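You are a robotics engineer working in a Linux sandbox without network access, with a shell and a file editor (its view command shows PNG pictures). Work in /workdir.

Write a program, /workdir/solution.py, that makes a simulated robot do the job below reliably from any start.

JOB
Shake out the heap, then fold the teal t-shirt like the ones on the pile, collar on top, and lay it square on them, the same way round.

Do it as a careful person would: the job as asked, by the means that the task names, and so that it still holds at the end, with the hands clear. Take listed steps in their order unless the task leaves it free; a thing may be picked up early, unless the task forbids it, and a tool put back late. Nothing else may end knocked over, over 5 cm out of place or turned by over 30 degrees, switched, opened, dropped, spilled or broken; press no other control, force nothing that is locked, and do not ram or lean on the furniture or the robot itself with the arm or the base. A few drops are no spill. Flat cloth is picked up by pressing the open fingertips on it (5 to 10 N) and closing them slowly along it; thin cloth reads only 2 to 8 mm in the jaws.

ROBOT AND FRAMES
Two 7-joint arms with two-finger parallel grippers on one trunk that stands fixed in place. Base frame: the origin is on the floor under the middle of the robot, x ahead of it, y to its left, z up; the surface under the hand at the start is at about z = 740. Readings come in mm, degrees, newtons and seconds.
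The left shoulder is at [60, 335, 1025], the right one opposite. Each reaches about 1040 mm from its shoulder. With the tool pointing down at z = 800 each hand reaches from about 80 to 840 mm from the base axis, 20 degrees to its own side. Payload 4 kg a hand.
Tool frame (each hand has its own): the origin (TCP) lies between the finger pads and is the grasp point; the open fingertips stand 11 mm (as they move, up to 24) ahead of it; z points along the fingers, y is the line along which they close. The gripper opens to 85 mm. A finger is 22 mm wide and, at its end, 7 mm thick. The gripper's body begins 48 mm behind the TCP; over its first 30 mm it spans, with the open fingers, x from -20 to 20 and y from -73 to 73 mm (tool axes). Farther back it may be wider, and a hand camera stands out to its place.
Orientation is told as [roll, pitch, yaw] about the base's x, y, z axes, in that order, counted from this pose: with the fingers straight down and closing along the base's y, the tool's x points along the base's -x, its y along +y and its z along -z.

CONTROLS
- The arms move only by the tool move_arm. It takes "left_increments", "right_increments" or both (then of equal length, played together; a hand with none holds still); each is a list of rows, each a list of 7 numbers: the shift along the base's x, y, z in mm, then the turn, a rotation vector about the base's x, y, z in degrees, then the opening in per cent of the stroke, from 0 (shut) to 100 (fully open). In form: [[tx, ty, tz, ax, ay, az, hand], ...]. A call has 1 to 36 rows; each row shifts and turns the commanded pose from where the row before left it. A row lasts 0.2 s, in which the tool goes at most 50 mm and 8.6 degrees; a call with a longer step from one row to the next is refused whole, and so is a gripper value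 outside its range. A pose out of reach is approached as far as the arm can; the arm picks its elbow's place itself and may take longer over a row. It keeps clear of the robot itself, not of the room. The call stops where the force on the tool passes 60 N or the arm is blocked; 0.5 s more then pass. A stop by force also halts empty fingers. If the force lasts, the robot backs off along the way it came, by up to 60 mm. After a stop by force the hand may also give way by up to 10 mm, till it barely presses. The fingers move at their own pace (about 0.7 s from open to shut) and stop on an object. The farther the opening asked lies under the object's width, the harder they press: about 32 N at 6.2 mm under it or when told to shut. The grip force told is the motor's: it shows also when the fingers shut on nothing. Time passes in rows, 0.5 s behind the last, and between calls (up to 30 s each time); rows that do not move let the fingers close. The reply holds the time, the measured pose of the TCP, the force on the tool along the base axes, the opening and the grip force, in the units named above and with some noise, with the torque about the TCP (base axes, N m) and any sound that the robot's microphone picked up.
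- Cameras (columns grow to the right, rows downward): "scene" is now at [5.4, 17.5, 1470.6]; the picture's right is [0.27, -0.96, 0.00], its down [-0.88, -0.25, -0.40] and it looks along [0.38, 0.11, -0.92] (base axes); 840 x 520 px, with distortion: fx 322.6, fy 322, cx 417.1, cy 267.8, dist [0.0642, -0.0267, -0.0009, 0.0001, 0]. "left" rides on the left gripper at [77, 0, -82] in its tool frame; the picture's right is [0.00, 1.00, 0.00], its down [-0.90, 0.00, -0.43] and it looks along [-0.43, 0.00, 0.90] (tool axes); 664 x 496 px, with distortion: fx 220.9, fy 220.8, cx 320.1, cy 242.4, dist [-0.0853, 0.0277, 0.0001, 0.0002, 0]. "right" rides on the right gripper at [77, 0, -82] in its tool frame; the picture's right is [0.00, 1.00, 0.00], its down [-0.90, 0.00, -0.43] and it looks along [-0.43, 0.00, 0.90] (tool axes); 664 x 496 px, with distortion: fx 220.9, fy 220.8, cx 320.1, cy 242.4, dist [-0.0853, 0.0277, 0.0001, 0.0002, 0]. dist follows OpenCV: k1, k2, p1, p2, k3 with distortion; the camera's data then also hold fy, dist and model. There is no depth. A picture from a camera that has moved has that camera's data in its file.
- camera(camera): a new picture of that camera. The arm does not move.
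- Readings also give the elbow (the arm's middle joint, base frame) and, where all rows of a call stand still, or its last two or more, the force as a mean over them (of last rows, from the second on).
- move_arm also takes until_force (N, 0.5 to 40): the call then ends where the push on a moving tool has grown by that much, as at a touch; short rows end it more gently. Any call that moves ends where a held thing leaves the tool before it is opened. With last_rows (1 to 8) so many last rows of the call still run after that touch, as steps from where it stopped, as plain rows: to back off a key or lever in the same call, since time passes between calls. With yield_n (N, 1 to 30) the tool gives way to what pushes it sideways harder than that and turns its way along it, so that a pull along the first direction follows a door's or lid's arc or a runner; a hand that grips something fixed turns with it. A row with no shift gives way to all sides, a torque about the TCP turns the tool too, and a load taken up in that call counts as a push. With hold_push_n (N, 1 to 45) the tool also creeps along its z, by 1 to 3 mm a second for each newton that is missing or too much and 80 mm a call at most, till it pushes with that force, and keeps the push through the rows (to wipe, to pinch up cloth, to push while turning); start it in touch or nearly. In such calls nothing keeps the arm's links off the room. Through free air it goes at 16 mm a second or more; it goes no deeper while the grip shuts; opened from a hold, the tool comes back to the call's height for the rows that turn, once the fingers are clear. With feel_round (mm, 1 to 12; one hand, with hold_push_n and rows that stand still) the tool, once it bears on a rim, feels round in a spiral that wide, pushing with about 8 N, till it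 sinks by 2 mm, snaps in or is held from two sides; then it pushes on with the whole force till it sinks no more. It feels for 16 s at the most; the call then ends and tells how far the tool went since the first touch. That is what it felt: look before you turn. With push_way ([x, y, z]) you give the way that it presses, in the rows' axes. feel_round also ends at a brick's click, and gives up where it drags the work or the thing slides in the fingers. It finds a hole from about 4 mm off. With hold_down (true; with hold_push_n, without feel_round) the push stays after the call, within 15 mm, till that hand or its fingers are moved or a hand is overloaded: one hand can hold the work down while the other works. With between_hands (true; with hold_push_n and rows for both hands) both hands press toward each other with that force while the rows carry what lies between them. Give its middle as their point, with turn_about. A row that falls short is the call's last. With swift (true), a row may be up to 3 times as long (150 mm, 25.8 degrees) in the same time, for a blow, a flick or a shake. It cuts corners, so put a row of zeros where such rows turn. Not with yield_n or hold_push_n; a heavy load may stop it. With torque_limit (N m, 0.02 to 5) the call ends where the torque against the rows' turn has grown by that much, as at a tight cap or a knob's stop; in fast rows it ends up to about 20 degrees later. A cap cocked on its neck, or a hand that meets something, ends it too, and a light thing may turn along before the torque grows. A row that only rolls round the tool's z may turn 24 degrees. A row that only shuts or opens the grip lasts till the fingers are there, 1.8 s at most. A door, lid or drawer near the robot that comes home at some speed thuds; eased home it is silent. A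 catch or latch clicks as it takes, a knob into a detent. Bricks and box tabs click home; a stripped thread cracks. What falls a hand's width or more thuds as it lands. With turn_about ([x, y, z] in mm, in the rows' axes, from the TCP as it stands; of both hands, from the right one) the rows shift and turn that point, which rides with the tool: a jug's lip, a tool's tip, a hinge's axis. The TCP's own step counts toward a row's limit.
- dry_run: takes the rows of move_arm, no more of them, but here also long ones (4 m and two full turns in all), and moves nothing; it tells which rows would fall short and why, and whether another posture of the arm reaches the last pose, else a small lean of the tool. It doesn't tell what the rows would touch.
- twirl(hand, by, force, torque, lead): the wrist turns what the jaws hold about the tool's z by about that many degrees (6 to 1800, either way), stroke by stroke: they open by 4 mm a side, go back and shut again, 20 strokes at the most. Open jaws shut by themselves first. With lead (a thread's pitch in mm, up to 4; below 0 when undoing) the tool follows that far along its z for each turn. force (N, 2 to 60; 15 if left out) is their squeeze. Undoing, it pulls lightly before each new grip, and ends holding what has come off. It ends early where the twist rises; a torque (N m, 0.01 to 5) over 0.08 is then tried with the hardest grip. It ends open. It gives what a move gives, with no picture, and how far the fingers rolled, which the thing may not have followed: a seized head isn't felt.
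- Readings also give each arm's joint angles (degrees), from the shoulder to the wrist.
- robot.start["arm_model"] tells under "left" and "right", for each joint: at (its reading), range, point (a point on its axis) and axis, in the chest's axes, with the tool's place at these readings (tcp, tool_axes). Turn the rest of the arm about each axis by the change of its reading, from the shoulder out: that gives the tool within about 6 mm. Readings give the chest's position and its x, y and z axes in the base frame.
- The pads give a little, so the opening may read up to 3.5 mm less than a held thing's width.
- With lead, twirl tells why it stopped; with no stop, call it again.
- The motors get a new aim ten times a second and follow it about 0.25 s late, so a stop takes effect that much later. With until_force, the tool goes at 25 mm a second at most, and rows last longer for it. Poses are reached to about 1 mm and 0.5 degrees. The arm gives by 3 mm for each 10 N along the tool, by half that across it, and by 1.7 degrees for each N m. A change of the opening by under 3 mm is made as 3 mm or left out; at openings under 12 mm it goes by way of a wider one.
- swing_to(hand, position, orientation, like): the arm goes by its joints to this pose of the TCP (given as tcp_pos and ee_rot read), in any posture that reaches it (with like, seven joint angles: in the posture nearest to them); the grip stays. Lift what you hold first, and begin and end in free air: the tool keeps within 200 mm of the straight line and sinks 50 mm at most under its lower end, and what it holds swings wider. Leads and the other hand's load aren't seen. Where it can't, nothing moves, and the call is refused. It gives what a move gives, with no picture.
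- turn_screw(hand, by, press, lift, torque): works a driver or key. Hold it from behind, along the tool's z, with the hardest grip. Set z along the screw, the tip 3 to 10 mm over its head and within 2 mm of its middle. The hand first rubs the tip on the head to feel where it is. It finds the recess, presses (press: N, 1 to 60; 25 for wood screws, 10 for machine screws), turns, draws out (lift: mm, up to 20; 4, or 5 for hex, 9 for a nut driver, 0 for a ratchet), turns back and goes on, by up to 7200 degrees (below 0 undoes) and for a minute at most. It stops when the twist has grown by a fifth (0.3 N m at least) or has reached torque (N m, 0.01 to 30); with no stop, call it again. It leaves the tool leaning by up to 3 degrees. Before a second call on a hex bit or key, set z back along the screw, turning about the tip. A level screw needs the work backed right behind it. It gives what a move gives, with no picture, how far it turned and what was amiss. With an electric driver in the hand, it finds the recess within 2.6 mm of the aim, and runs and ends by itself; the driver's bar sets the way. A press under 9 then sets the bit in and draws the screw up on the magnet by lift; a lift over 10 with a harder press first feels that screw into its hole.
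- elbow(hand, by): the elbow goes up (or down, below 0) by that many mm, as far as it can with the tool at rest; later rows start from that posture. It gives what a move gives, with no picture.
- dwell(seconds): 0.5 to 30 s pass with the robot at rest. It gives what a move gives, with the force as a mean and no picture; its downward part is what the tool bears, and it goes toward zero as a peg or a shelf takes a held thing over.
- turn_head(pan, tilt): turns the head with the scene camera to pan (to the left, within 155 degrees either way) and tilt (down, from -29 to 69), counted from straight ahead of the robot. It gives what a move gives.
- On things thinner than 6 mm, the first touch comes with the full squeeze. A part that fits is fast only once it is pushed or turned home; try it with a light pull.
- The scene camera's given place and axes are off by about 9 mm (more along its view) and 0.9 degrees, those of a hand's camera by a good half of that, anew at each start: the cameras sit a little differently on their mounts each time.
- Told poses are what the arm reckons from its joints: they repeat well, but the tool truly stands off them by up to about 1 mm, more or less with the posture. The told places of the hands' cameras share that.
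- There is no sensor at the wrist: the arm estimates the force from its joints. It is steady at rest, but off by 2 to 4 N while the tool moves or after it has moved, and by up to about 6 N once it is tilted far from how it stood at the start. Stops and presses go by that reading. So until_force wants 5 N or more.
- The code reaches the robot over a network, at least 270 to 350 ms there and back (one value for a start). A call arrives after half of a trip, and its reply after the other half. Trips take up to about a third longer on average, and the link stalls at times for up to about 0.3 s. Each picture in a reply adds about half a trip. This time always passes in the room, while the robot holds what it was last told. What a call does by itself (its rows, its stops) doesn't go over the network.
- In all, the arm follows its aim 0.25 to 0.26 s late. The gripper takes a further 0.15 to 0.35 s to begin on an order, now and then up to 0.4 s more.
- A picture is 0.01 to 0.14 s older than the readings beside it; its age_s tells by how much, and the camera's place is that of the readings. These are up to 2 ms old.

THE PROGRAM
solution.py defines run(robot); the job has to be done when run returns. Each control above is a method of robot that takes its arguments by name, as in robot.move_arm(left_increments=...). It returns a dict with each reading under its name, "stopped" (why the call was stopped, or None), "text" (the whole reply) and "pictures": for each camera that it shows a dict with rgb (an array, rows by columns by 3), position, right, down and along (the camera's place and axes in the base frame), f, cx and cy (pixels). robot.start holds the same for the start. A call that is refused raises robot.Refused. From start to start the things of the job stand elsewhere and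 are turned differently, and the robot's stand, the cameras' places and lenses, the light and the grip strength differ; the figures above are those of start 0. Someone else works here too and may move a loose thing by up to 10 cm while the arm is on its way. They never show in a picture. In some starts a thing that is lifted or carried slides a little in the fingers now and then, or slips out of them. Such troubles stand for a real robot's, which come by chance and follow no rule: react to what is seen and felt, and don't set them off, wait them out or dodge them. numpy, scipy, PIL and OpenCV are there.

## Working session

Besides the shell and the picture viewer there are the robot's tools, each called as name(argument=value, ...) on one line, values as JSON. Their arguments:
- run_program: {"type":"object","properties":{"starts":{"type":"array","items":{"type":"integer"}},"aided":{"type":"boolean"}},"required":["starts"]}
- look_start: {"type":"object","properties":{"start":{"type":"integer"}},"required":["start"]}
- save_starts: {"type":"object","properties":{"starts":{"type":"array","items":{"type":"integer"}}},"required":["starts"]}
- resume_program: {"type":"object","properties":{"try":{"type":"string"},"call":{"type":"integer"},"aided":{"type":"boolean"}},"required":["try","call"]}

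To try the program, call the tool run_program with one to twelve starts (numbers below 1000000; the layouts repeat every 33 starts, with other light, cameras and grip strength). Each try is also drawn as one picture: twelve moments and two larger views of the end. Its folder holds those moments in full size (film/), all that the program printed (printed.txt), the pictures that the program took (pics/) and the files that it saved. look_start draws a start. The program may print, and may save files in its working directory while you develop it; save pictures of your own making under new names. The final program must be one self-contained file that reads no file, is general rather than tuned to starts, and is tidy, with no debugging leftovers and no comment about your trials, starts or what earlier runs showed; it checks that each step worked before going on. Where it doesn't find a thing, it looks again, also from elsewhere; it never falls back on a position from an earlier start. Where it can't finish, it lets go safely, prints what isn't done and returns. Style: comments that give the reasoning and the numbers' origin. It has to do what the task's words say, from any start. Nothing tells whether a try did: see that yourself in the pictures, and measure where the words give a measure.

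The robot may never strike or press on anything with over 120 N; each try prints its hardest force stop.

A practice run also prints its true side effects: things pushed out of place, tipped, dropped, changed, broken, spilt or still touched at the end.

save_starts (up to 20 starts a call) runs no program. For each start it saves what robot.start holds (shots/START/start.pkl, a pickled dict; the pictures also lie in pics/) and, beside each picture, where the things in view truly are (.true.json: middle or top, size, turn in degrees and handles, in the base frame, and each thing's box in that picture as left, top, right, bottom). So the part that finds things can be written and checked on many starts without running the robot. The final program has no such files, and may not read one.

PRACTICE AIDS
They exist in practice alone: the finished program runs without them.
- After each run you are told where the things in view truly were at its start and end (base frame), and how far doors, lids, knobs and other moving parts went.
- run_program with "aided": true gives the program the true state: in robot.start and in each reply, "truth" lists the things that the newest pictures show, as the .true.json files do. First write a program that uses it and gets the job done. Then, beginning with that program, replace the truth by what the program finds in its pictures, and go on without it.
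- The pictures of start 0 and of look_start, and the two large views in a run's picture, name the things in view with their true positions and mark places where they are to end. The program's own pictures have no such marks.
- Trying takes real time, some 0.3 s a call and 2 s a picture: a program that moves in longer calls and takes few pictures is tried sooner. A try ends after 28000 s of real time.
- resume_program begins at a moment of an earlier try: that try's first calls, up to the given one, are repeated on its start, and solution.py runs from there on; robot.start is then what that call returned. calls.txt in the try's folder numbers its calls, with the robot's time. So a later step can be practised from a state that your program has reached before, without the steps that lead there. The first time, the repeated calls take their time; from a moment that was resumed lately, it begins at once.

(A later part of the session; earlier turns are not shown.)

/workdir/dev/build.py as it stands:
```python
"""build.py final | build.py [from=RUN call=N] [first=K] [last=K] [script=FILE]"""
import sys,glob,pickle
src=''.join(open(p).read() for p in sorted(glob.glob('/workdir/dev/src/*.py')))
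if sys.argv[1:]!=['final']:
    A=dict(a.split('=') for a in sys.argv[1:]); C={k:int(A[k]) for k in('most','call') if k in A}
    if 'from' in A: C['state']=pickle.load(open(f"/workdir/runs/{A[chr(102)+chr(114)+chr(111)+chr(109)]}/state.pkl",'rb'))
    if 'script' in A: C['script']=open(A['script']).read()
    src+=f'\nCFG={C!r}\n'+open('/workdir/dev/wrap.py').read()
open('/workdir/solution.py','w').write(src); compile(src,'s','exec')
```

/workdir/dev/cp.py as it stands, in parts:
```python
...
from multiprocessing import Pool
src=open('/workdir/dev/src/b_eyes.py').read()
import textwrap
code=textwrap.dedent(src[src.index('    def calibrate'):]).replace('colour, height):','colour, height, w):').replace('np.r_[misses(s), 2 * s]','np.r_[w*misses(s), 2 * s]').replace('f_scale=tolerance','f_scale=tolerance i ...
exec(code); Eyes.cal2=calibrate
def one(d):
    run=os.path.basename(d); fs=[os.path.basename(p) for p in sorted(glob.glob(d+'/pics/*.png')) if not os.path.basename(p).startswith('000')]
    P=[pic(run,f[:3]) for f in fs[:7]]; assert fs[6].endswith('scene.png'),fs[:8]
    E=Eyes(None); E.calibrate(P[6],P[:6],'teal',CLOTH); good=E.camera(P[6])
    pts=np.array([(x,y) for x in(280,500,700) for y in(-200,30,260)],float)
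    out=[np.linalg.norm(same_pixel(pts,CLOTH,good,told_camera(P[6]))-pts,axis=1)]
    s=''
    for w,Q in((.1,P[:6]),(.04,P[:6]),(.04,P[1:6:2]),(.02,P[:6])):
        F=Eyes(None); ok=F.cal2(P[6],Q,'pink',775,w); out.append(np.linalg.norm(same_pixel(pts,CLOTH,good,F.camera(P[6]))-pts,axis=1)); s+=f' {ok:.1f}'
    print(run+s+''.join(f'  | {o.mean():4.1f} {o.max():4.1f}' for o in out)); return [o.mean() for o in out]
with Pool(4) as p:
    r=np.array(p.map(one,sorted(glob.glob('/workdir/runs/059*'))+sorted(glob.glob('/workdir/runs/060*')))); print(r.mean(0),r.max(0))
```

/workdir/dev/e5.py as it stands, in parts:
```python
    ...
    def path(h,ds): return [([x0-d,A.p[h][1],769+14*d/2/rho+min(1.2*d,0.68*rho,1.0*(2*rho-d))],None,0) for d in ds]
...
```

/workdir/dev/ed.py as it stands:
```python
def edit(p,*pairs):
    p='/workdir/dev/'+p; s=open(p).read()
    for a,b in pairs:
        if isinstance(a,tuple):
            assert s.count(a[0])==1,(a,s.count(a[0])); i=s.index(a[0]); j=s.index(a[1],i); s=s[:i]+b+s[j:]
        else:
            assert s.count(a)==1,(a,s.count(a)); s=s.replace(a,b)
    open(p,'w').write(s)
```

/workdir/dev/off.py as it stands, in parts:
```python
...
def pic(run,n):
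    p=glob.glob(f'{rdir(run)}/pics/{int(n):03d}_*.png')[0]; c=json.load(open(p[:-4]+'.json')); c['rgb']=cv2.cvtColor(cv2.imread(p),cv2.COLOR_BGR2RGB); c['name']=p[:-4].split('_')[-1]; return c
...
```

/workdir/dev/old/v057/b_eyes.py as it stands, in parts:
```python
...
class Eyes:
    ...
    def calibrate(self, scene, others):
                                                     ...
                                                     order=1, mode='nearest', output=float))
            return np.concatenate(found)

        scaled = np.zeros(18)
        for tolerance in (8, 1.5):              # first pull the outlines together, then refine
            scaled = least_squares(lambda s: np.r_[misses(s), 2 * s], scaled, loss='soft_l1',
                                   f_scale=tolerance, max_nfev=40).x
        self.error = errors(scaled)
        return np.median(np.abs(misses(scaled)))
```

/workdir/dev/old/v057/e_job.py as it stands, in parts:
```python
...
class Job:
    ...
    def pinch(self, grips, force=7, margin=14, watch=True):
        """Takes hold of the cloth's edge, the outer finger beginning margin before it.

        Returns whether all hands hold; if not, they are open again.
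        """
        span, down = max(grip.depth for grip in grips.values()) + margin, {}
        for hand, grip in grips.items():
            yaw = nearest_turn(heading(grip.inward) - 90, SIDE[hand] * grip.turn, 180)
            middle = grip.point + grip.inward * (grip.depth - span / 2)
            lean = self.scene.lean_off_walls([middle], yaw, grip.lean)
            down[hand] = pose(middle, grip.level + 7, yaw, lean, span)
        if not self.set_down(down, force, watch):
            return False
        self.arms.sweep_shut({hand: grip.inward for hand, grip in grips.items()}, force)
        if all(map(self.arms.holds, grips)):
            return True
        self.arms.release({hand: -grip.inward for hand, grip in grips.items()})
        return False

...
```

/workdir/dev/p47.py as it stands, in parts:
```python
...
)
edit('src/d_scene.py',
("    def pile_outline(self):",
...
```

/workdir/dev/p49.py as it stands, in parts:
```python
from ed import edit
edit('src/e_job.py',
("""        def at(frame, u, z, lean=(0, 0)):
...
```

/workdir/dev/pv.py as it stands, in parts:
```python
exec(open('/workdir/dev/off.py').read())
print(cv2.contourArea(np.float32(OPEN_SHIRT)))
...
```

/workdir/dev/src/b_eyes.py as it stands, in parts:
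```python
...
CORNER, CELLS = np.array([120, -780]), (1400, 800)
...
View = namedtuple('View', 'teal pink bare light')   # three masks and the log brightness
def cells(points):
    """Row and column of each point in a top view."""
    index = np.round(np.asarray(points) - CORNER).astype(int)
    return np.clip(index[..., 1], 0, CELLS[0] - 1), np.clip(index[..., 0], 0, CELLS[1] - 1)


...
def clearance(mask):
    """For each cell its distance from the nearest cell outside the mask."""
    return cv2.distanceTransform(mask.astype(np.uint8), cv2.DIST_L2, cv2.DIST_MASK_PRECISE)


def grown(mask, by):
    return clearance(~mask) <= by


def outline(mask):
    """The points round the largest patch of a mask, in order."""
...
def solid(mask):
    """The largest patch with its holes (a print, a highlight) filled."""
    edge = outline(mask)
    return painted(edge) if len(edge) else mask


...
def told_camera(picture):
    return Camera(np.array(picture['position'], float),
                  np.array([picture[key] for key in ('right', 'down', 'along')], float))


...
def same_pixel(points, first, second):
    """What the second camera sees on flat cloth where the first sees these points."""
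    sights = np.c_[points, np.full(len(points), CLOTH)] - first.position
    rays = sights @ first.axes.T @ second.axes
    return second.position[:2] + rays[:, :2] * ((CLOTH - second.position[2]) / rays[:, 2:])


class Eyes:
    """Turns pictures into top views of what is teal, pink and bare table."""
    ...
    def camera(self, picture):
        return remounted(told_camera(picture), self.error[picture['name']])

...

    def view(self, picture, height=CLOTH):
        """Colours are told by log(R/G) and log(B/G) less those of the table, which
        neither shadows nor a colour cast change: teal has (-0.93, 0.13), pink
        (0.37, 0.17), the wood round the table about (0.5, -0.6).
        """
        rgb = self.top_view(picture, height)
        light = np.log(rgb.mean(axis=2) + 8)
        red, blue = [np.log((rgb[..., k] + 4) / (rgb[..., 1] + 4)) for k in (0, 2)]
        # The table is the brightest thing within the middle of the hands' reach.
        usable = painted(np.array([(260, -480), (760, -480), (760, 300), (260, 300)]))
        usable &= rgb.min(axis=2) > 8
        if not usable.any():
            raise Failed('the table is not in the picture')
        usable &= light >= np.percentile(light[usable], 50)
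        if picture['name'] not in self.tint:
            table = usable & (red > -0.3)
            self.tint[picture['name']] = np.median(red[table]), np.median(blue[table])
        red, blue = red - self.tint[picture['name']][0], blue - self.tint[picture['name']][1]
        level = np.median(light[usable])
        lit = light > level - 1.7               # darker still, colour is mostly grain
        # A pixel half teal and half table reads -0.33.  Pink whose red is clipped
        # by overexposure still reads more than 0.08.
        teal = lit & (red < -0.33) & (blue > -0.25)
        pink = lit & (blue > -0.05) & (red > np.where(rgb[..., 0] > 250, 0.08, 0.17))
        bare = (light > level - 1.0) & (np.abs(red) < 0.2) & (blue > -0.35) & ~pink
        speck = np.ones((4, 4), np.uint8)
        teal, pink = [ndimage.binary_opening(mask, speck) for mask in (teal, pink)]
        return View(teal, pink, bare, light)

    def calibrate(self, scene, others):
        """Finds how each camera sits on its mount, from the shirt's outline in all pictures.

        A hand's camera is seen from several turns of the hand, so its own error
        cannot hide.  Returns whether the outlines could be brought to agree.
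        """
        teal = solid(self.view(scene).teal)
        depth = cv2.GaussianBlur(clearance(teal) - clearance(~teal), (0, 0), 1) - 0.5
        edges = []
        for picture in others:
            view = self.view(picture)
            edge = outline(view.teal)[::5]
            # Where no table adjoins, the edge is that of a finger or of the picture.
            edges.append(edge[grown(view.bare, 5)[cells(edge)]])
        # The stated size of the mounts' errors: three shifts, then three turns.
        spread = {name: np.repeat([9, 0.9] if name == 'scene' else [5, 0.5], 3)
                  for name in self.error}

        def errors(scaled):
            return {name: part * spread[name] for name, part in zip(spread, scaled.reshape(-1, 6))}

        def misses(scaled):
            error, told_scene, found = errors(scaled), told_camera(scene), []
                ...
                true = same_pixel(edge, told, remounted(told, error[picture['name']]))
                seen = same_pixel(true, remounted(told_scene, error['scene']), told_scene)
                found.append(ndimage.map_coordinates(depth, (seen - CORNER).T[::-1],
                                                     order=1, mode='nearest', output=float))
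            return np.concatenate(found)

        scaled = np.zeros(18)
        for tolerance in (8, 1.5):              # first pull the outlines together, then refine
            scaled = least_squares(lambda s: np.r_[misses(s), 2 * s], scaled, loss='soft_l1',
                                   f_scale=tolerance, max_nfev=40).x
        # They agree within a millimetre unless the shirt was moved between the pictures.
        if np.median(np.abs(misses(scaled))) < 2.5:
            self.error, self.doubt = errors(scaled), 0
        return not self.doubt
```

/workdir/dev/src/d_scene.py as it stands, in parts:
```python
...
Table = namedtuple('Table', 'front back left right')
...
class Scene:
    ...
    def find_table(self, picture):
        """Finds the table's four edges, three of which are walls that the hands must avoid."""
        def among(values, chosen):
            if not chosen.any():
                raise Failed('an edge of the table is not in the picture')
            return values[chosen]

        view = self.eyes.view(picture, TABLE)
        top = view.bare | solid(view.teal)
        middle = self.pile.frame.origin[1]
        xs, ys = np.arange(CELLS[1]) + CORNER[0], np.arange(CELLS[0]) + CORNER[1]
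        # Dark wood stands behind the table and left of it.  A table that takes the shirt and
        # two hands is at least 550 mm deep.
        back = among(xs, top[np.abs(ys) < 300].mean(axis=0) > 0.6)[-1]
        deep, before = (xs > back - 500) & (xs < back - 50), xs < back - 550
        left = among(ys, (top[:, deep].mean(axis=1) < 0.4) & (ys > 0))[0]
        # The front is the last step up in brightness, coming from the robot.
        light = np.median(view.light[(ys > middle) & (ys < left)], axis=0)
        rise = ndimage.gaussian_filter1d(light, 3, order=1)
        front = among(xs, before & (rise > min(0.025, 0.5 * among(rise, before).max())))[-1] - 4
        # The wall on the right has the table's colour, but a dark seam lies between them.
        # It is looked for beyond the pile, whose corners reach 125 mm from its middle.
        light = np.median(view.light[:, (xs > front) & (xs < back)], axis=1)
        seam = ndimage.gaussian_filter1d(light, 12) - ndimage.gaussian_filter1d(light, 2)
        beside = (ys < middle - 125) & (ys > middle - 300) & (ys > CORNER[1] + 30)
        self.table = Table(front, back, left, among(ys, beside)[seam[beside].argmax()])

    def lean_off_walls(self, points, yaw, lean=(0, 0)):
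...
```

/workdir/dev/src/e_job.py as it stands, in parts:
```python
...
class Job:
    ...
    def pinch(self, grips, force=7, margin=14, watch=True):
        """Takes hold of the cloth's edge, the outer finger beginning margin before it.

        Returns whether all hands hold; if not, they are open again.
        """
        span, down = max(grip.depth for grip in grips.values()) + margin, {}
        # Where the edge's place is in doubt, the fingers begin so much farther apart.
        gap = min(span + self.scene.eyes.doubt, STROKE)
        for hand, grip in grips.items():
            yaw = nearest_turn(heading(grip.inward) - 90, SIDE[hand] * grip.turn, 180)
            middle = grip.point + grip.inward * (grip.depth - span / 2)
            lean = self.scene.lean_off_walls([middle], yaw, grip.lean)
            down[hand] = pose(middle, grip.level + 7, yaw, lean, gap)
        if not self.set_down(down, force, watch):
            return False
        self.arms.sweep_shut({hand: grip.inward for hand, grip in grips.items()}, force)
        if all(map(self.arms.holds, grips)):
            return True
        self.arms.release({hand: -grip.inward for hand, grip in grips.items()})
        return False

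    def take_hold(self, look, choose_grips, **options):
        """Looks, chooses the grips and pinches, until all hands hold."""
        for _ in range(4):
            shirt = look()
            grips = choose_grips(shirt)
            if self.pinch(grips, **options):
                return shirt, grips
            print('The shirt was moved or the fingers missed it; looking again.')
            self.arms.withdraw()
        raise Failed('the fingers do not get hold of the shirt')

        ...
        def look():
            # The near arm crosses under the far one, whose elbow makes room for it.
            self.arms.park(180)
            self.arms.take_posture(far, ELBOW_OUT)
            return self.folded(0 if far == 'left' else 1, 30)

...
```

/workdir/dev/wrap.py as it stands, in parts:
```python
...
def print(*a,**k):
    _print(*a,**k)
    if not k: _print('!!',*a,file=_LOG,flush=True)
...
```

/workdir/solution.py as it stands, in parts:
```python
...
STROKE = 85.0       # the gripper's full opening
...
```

```bash
cd /workdir/dev; grep -E "calib|^pile " ../runs/062_start1[23]*/log.txt | cut -c1-220; grep -B14 -A3 "passed its limit" ../runs/062_start130/log.txt | cut -c1-210 | head -60; echo; grep -n -m1 "moved or the fingers" ../runs/062_start120/log.txt; grep -B26 -m2 "moved or the fingers" ../runs/062_start120/log.txt | tail -28 | cut -c1-180; python3 sq.py 062_start120 062_start128 062_start130
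```

```text
../runs/062_start120/log.txt:   calib True {'left': [-0.5, -1.2, 4.1, -0.6, 0.3, -0.8], 'right': [0.1, -4.1, -7.1, -0.4, -0.1, -0.2], 'scene': [-2.2, 11.0, -4.3, -0.5, 1.4, -0.5]}
../runs/062_start120/log.txt:pile [509, -415] a-4.7 top777 w179 table [201, 826, 457, -588] 
../runs/062_start120/log.txt:pile [509, -414] a-4.9 top789 w171 table [221, 854, 489, -563] 
../runs/062_start128/log.txt:   calib True {'left': [0.4, 2.2, -4.2, 0.1, 0.6, 0.1], 'right': [2.5, 3.0, 6.3, -0.4, 0.9, -0.6], 'scene': [1.9, 8.2, -9.6, 0.5, 0.4, -0.1]}
../runs/062_start128/log.txt:pile [518, -366] a9.5 top779 w177 table [204, 824, 505, -534] 
../runs/062_start128/log.txt:pile [524, -362] a8.6 top768 w185 table [207, 819, 510, -518] 
../runs/062_start129/log.txt:   calib True {'left': [3.8, 2.5, -0.7, -0.1, -0.4, -0.5], 'right': [0.1, -5.6, -1.1, -0.2, 0.2, 0.4], 'scene': [4.4, 12.7, -9.0, 0.1, 0.5, -0.5]}
../runs/062_start129/log.txt:pile [379, -339] a-1.8 top776 w180 table [200, 827, 457, -591] 
../runs/062_start129/log.txt:pile [376, -336] a-1.6 top786 w175 table [215, 840, 474, -572] 
../runs/062_start130/log.txt:   calib True {'left': [2.7, -3.9, 7.0, 0.2, -0.4, -0.0], 'right': [2.5, 0.4, -4.9, -0.5, 0.1, 0.4], 'scene': [9.7, 20.6, 8.0, 0.1, -0.4, -0.0]}
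../runs/062_start130/log.txt:pile [444, -491] a1.7 top776 w180 table [202, 825, 406, -636] 
../runs/062_start130/log.txt:pile [453, -484] a1.2 top800 w165 table [219, 855, 419, -651] 
../runs/062_start131/log.txt:   calib True {'left': [2.6, -0.4, 0.2, -0.8, -0.3, 0.3], 'right': [-0.6, -1.9, 1.1, 0.1, -0.5, 0.4], 'scene': [7.7, 9.7, 23.4, 0.0, 0.2, -0.7]}
../runs/062_start131/log.txt:pile [518, -400] a-16.3 top775 w180 table [201, 825, 457, -588] 
    l p[501, 190, 1062] r[0, 0, 90] f[0, 0, 0] gap36.0 gf0 j[25, 21, 11, 77, -4, 82, 76] el[201, 271, 1417] 
    r p[500, -190, 1062] r[0, 0, -90] f[0, 0, 0] gap35.6 gf0 j[9, 22, -14, 77, 5, 82, 68] el[214, -312, 1416]
#716 1426s 3788r elbow raise_elbows<park<shake_out   
    l p[501, 190, 1062] r[0, 0, 90] f[0, 0, 0] gap36.0 gf0 j[25, 21, 11, 77, -4, 82, 76] el[201, 271, 1417] 
    r p[500, -190, 1062] r[0, 0, -90] f[0, 0, 0] gap35.6 gf0 j[9, 22, -14, 77, 5, 82, 68] el[214, -312, 1416]
#717 1428s 3789r elbow raise_elbows<park<shake_out   
    l p[501, 190, 1062] r[0, 0, 90] f[0, 0, 0] gap36.0 gf0 j[25, 21, 11, 77, -4, 82, 76] el[201, 271, 1417] 
    r p[500, -190, 1062] r[0, 0, -90] f[0, 0, 0] gap35.6 gf0 j[9, 22, -14, 77, 5, 82, 68] el[214, -312, 1416]
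#718 0s 3790r camera take<sight<find_shirt scene 
   shirt [784, -191] 128.0 misfit 279 area 62523 up False
#719 0s 3792r camera take<sight<find_shirt scene 
   shirt [783, -191] 128.0 misfit 279 area 62509 up False
#720 1432s 3795r move_arm move<move<approach   
    l p[775, 163, 955] r[-10, 6, 106] f[-2, -1, -1] gap81.5 gf0 j[16, 57, 14, 32, -12, 79, 64] el[402, 236, 1251]
#721 1434s 3796r move_arm move<move<approach  stopped in row 3 (left hand): the force on the tool passed its limit at 60 N (the readings are from after the stop); the commanded pose is now the measured one 
    l p[775, 161, 881] r[-8, 5, 107] f[-2, -1, -1] gap81.5 gf0 j[16, 62, 13, 35, -12, 75, 64] el[418, 230, 1221]
#722 1438s 3798r move_arm move<move<release   
    l p[773, 161, 950] r[-10, 6, 106] f[-1, 1, 0] gap36.3 gf0 j[16, 57, 12, 34, -11, 78, 64] el[401, 235, 1253] 
--
    r p[500, -190, 1133] r[0, 0, -90] f[0, 0, 0] gap35.6 gf0 j[9, 21, -14, 65, 5, 94, 68] el[211, -311, 1417]
#724 1441s 3800r move_arm move<move<withdraw   
    l p[773, 162, 949] r[-10, 6, 106] f[-1, 0, 0] gap36.3 gf0 j[16, 57, 12, 34, -11, 78, 64] el[401, 236, 1253] 
    r p[500, -190, 1133] r[0, 0, -90] f[0, 0, 0] gap35.6 gf0 j[9, 21, -14, 65, 5, 94, 68] el[211, -311, 1417]
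#725 1444s 3801r move_arm move<move<park   
    l p[501, 190, 1061] r[0, 0, 107] f[-1, -1, -1] gap36.3 gf0 j[26, 21, 13, 78, -5, 82, 60] el[200, 268, 1417] 
    r p[500, -190, 1062] r[0, 0, -90] f[-2, 1, 1] gap35.6 gf0 j[9, 22, -14, 77, 6, 82, 68] el[214, -312, 1416]
#726 1445s 3802r elbow raise_elbows<park<withdraw   
    l p[501, 190, 1061] r[0, 0, 107] f[-1, -1, -1] gap36.3 gf0 j[26, 21, 13, 78, -5, 82, 60] el[200, 268, 1417] 
    r p[500, -190, 1062] r[0, 0, -90] f[-2, 1, 1] gap35.6 gf0 j[9, 22, -14, 77, 6, 82, 68] el[214, -312, 1416]
#727 1446s 3803r elbow raise_elbows<park<withdraw   
    l p[501, 190, 1061] r[0, 0, 107] f[-1, -2, -1] gap36.3 gf0 j[26, 21, 13, 78, -5, 82, 60] el[200, 268, 1417] 
    r p[500, -190, 1062] r[0, 0, -90] f[-2, 1, 1] gap35.6 gf0 j[9, 22, -14, 77, 6, 82, 68] el[214, -312, 1416]
== let_go done at call 727, 1446s, 3803r
!! As a move was stopped: stopped in row 3 (left hand): the force on the tool passed its limit at 60 N (the readings are from after the stop); the commanded pose is now the measured one, going on with shaking o
#728 1447s 3803r move_arm move<move<park   
    l p[500, 190, 1062] r[0, 0, 107] f[-1, 0, -2] gap36.3 gf0 j[26, 21, 13, 78, -5, 82, 60] el[199, 269, 1417] 
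    r p[501, -190, 1062] r[0, 0, -90] f[-2, 0, 1] gap35.6 gf0 j[8, 22, -14, 77, 5, 82, 68] el[214, -313, 1416]
--
    l p[500, 190, 1062] r[0, 0, 90] f[-2, -1, 0] gap36.3 gf0 j[24, 21, 9, 78, -3, 82, 75] el[201, 274, 1417] 
    r p[500, -190, 1062] r[0, 0, -90] f[-1, 0, 1] gap35.6 gf0 j[8, 22, -14, 77, 5, 82, 68] el[214, -313, 1416]
#730 1450s 3805r elbow raise_elbows<park<shake_out   
    l p[500, 190, 1062] r[0, 0, 90] f[-2, -1, 0] gap36.3 gf0 j[24, 21, 9, 78, -3, 82, 75] el[201, 274, 1417] 
    r p[500, -190, 1062] r[0, 0, -90] f[-1, 0, 1] gap35.6 gf0 j[8, 22, -14, 77, 5, 82, 68] el[213, -313, 1416]
#731 1452s 3806r elbow raise_elbows<park<shake_out   
    l p[500, 190, 1062] r[0, 0, 90] f[-2, -1, -1] gap36.3 gf0 j[24, 21, 9, 78, -3, 82, 75] el[201, 274, 1417] 
    r p[500, -190, 1062] r[0, 0, -90] f[-1, 0, 1] gap35.6 gf0 j[8, 22, -14, 77, 5, 82, 68] el[213, -313, 1416]
#732 0s 3807r camera take<sight<find_shirt scene 
   shirt [588, 200] -81.8 misfit 261 area 62521 up False
#733 0s 3809r camera take<sight<find_shirt scene 
   shirt [784, -191] 128.0 misfit 279 area 62513 up False
#734 1456s 3811r move_arm move<move<approach   
    l p[775, 164, 954] r[-10, 6, 106] f[-1, -2, -1] gap81.5 gf0 j[16, 57, 12, 32, -11, 79, 64] el[403, 239, 1251]
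#735 1458s 3812r move_arm move<move<approach  stopped in row 3 (left hand): the force on the tool passed its limit at 60 N (the readings are from after the stop); the commanded pose is now the measured one 
    l p[775, 163, 887] r[-8, 5, 107] f[-3, 0, 1] gap81.2 gf0 j[16, 62, 11, 35, -10, 75, 63] el[417, 232, 1225]
!! Not done: Blocked('a move was stopped: stopped in row 3 (left hand): the force on the tool passed its limit at 60 N (the readings are from after the stop); the commanded pose is now the measured one')
Traceback (most recent call last):
  File "solution.py", line 1303, in run
    try: exec(CFG['script'],G)
--
  File "solution.py", line 891, in set_down

358:!! The shirt was moved or the fingers missed it; looking again.
--
#152 287s 651r move_arm move<move<approach   
    l p[599, 406, 954] r[0, 0, 173] f[-1, -2, 0] gap80.9 gf0 j[0, 36, 16, 73, -10, 72, 22] el[311, 333, 1363] 
    r p[434, -51, 954] r[0, 0, 156] f[2, -3, 2] gap81.5 gf0 j[37, 26, 1, 90, -1, 64, -60] el[211, -224, 1403]
#153 289s 654r move_arm move<move<approach   
    l p[599, 409, 824] r[0, 0, 173] f[-1, 0, 0] gap80.9 gf0 j[0, 45, 15, 83, -13, 54, 26] el[359, 335, 1321] 
    r p[434, -50, 824] r[0, 0, 156] f[2, -2, 1] gap81.5 gf0 j[38, 37, 1, 100, 0, 43, -60] el[262, -181, 1362]
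#154 0s 655r camera take<undisturbed<set_down scene 
#155 292s 659r move_arm move<move<set_down   
    l p[599, 408, 770] r[0, 0, 174] f[0, 0, 0] gap80.9 gf0 j[0, 50, 14, 85, -14, 47, 26] el[382, 338, 1295] 
    r p[433, -51, 769] r[0, 0, 156] f[2, 0, 2] gap81.5 gf0 j[37, 42, 1, 102, -1, 35, -60] el[290, -163, 1335]
#156 293s 666r move_arm press<set_down<pinch   
    l p[599, 408, 757] r[0, 0, 174] f[0, -1, -1] gap80.9 gf0 j[-1, 51, 14, 85, -15, 46, 26] el[388, 339, 1288] 
    r p[433, -51, 763] r[0, 0, 156] f[2, -1, 2] gap81.5 gf0 j[37, 43, 1, 102, -1, 34, -60] el[293, -161, 1332]
#157 295s 674r move_arm press<set_down<pinch   
    l p[600, 409, 752] r[0, 0, 174] f[-2, -1, 7] gap81.5 gf3 j[-1, 52, 13, 86, -15, 45, 26] el[390, 340, 1286] 
    r p[433, -51, 758] r[0, 0, 156] f[1, -1, 4] gap81.5 gf0 j[37, 44, 1, 102, -1, 34, -60] el[295, -159, 1329]
#158 297s 684r move_arm press<set_down<pinch   
    l p[600, 409, 752] r[0, 0, 174] f[-1, -1, 6] gap81.5 gf2 j[-1, 52, 13, 86, -15, 45, 26] el[390, 341, 1286] 
    r p[433, -50, 756] r[0, 0, 156] f[1, -2, 5] gap82.0 gf1 j[37, 44, 1, 103, -1, 33, -60] el[296, -159, 1328]
#159 0s 687r camera take<undisturbed<set_down scene 
#160 301s 710r move_arm sweep_shut<pinch<take_hold   
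    l p[597, 372, 764] r[0, 0, 174] f[0, 2, 7] gap0.0 gf35 j[4, 49, 14, 88, -15, 44, 22] el[380, 316, 1297] 
    r p[449, -15, 768] r[0, 0, 156] f[0, -4, 7] gap5.9 gf9 j[40, 46, 1, 95, -2, 39, -62] el[294, -142, 1320]
#161 306s 732r move_arm move<move<release   
    l p[597, 390, 830] r[0, 0, 174] f[0, -2, -1] gap24.1 gf0 j[2, 44, 15, 84, -12, 53, 22] el[353, 324, 1327] 
    r p[441, -34, 835] r[0, 0, 156] f[1, -1, 1] gap24.1 gf0 j[39, 37, 2, 96, -1, 46, -61] el[261, -175, 1360]
!! The shirt was moved or the fingers missed it; looking again.
```

View /workdir/dev/s.jpg

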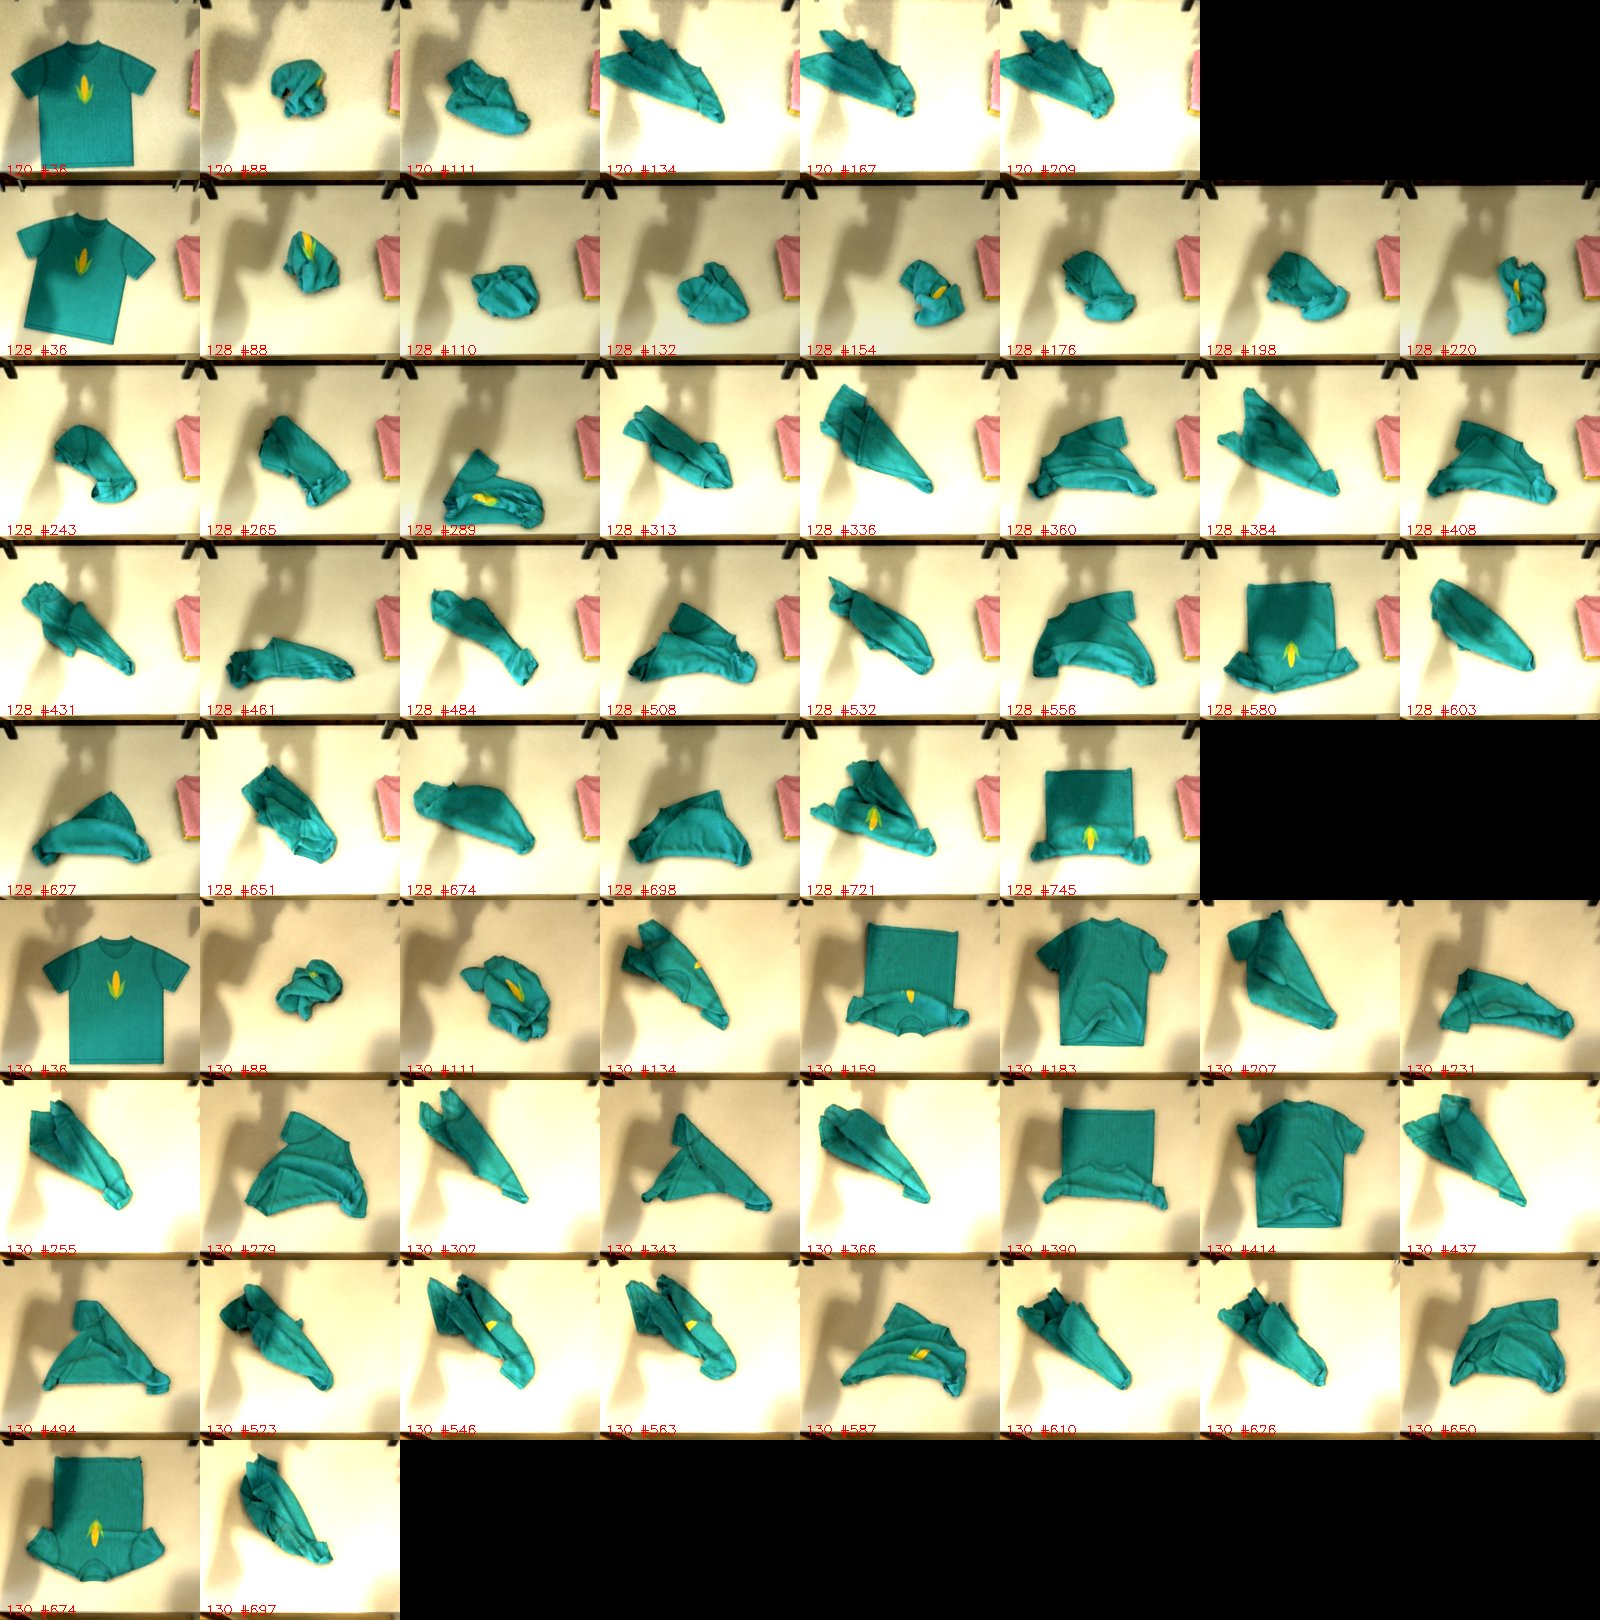

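```bash
cd /workdir/dev; cat > ct.py <<'EOF'
exec(open('/workdir/dev/off.py').read())
from multiprocessing import Pool
import textwrap
src=open('/workdir/dev/src/b_eyes.py').read()
exec(textwrap.dedent(src[src.index('    def view'):src.index('    def calibrate')]).replace('return View(teal, pink, bare, light)','return View(teal, pink, bare, light), (blue < -0.35) & (red > 0.2), rgb').replace('def view','def view2'))
code=textwrap.dedent(src[src.index('    def calibrate'):])
tail=code[code.index('    # The stated size'):]
exec('def cal2(self,scene,others,depth,edges,w):\n'+tail.replace('np.r_[misses(s), 2 * s]','np.r_[w*misses(s), 2 * s]').replace('if np.median(np.abs(misses(scaled))) < 2.5:','if True:').replace('return not self.doubt','return np.median(np.abs(misses(scaled)))'))
def one(d):
    run=os.path.basename(d); fs=[os.path.basename(p) for p in sorted(glob.glob(d+'/pics/*.png')) if not os.path.basename(p).startswith('000')]
    P=[pic(run,f[:3]) for f in fs[:7]]; assert fs[6].endswith('scene.png'),fs[:8]
    E=Eyes(None); E.calibrate(P[6],P[:6]); good=E.camera(P[6])
    pts=np.array([(x,y) for x in(280,500,750) for y in(-400,-200,30,350)],float)
    out=[np.linalg.norm(same_pixel(pts,good,told_camera(P[6]))-pts,axis=1)]
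    F=Eyes(None); ims=[]
    def top(p):
        v,wood,rgb=view2(F,p); m=solid(ndimage.binary_opening(v.bare|v.teal|v.pink,np.ones((5,5)))); e=outline(m)[::5]
        e=e[grown(ndimage.binary_opening(wood,np.ones((4,4))),6)[cells(e)]]
        im=np.clip(rgb[...,::-1],0,255).astype('u1').copy(); cv2.polylines(im,[(outline(m)-CORNER).astype('i4')],True,(255,0,0),3)
        for q in e-CORNER: cv2.circle(im,tuple(map(int,q)),5,(0,0,255),-1)
        ims.append(cv2.resize(im,None,fx=.25,fy=.25,interpolation=cv2.INTER_AREA)); return m,e
    m,_=top(P[6]); depth=cv2.GaussianBlur(clearance(m)-clearance(~m),(0,0),1)-.5; edges=[top(p)[1] for p in P[:6]]
    s=''
    for w in(1,.3,.1):
        ok=cal2(F,P[6],P[:6],depth,edges,w); out.append(np.linalg.norm(same_pixel(pts,good,F.camera(P[6]))-pts,axis=1)); s+=f' {ok:.1f}'
    print(run+s+''.join(f'  | {o.mean():4.1f} {o.max():4.1f}' for o in out)); return [o.mean() for o in out],np.hstack(ims)
with Pool(4) as p:
    R=p.map(one,sorted(glob.glob('/workdir/runs/059*'))+sorted(glob.glob('/workdir/runs/062*'))); r=np.array([x[0] for x in R]); print(r.mean(0),r.max(0))
cv2.imwrite('/workdir/dev/s.jpg',np.vstack([x[1] for x in R[:4]]))
EOF
time python3 ct.py
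```

```text
059_start2036 1.0 2.7 6.5  | 10.9 20.1  | 303.7 503.4  | 150.7 263.2  | 57.3 68.9
059_start2037 0.4 0.1 2.3  |  6.0 10.3  | 771.9 1170.8  | 292.0 350.4  | 270.6 354.6
059_start2044 0.6 1.8 6.8  |  7.3 11.9  | 506.3 672.1  | 718.0 920.0  | 160.2 257.1
059_start2045 0.7 0.9 6.1  | 16.1 19.7  | 400.5 619.1  | 347.4 560.5  | 20.4 32.1
059_start2038 0.8 0.8 5.1  | 11.0 19.2  | 1042.8 1393.3  | 467.7 827.5  | 221.1 309.7
059_start2039 0.3 3.1 6.1  | 25.7 38.4  | 632.9 1047.4  | 78.9 125.5  | 33.0 38.2
062_start120 0.9 1.3 5.5  | 31.4 44.9  | 307.2 504.8  | 312.9 514.6  | 13.5 25.4
062_start128 1.3 2.4 4.1  |  9.8 15.8  | 131.0 197.5  | 119.9 206.2  | 25.4 42.2
059_start2042 0.6 1.8 4.2  | 11.4 19.0  | 295.9 473.3  | 59.9 108.4  | 18.0 28.2
059_start2043 1.1 2.3 3.6  | 12.9 21.6  | 185.5 269.2  | 26.4 52.8  |  9.0 14.0
059_start2046 1.5 3.8 5.4  | 18.7 22.8  | 73.2 126.1  | 63.6 89.7  | 15.8 24.0
059_start2047 0.7 1.5 7.2  |  4.7 10.1  | 310.7 491.4  | 273.1 442.2  | 11.9 16.6
062_start131 1.0 1.4 5.9  | 15.3 32.5  | 309.6 510.6  | 295.3 491.7  | 40.4 66.2
[ 14.45862798 391.78896154 256.38402315  94.55417097] [  31.41526963 1042.76021697  717.96864744  374.49277782]
real	0m45.699s
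user	1m28.782s
sys	0m1.523s
```

View /workdir/dev/s.jpg

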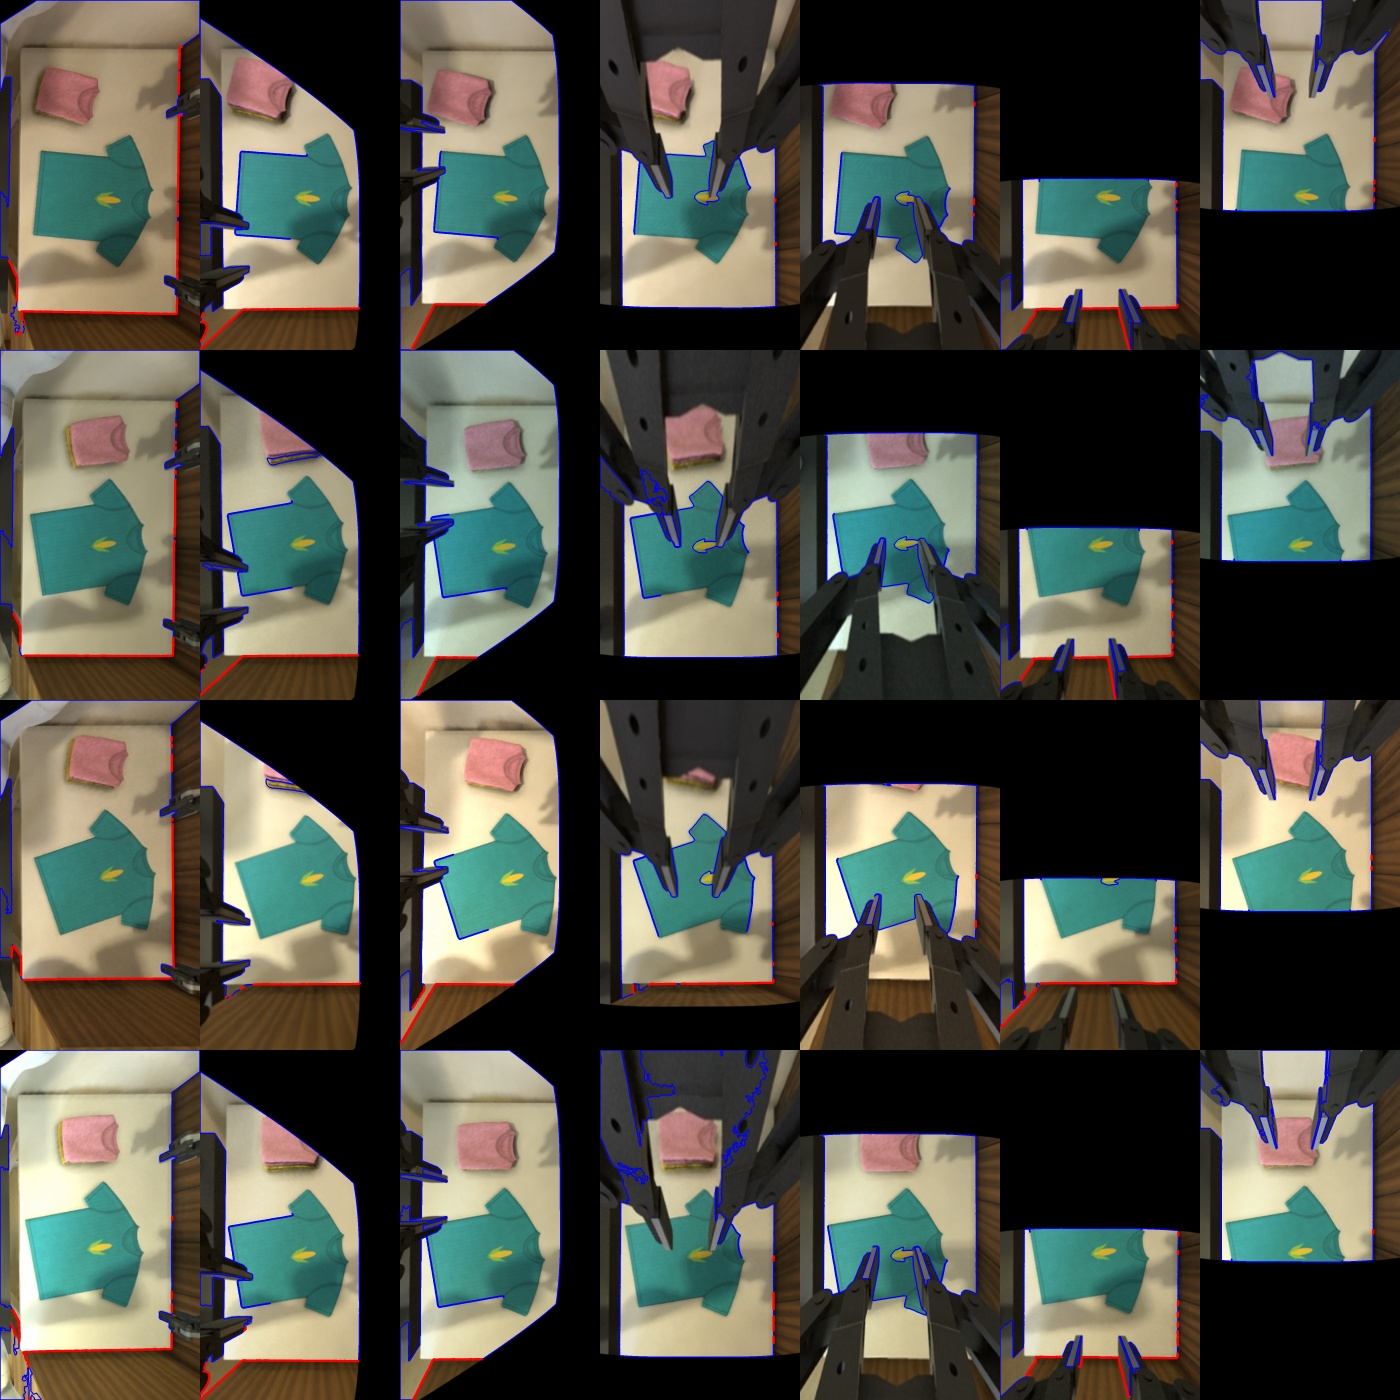

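```bash
cd /workdir/dev; cat > /tmp/e7.py <<'EOF'
import sys; sys.path.insert(0,'/workdir/dev')
from ed import edit
edit('src/e_job.py',
('''        # Where the edge's place is in doubt, the fingers begin so much farther apart.
        gap = min(span + self.scene.eyes.doubt, STROKE)
''',''),('lean, gap)','lean, span)'),
('''        for _ in range(4):
            shirt = look()
            grips = choose_grips(shirt)
''','''        for misses in range(4):
            shirt = look()
            # Where the edge's place is in doubt, each miss is followed by a grip farther in.
            farther = misses * self.scene.eyes.doubt / 2
            grips = {hand: grip._replace(point=grip.point + farther * grip.inward)
                     for hand, grip in choose_grips(shirt).items()}
'''))
edit('src/d_scene.py',
('''        self.table = Table(front, back, left, among(ys, beside)[seam[beside].argmax()])
''','''        right, doubt = among(ys, beside)[seam[beside].argmax()], self.eyes.doubt
        self.table = Table(front, back - doubt, left - doubt, right + doubt)
'''))
EOF
python3 /tmp/e7.py; awk 'length>100{print FILENAME": "FNR}' src/*.py; python3 build.py final; mkdir -p old/v063; cp src/*.py old/v063/; cp ../solution.py old/v063/solution.final; wc -l ../solution.py
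```

```text
1236 ../solution.py
```

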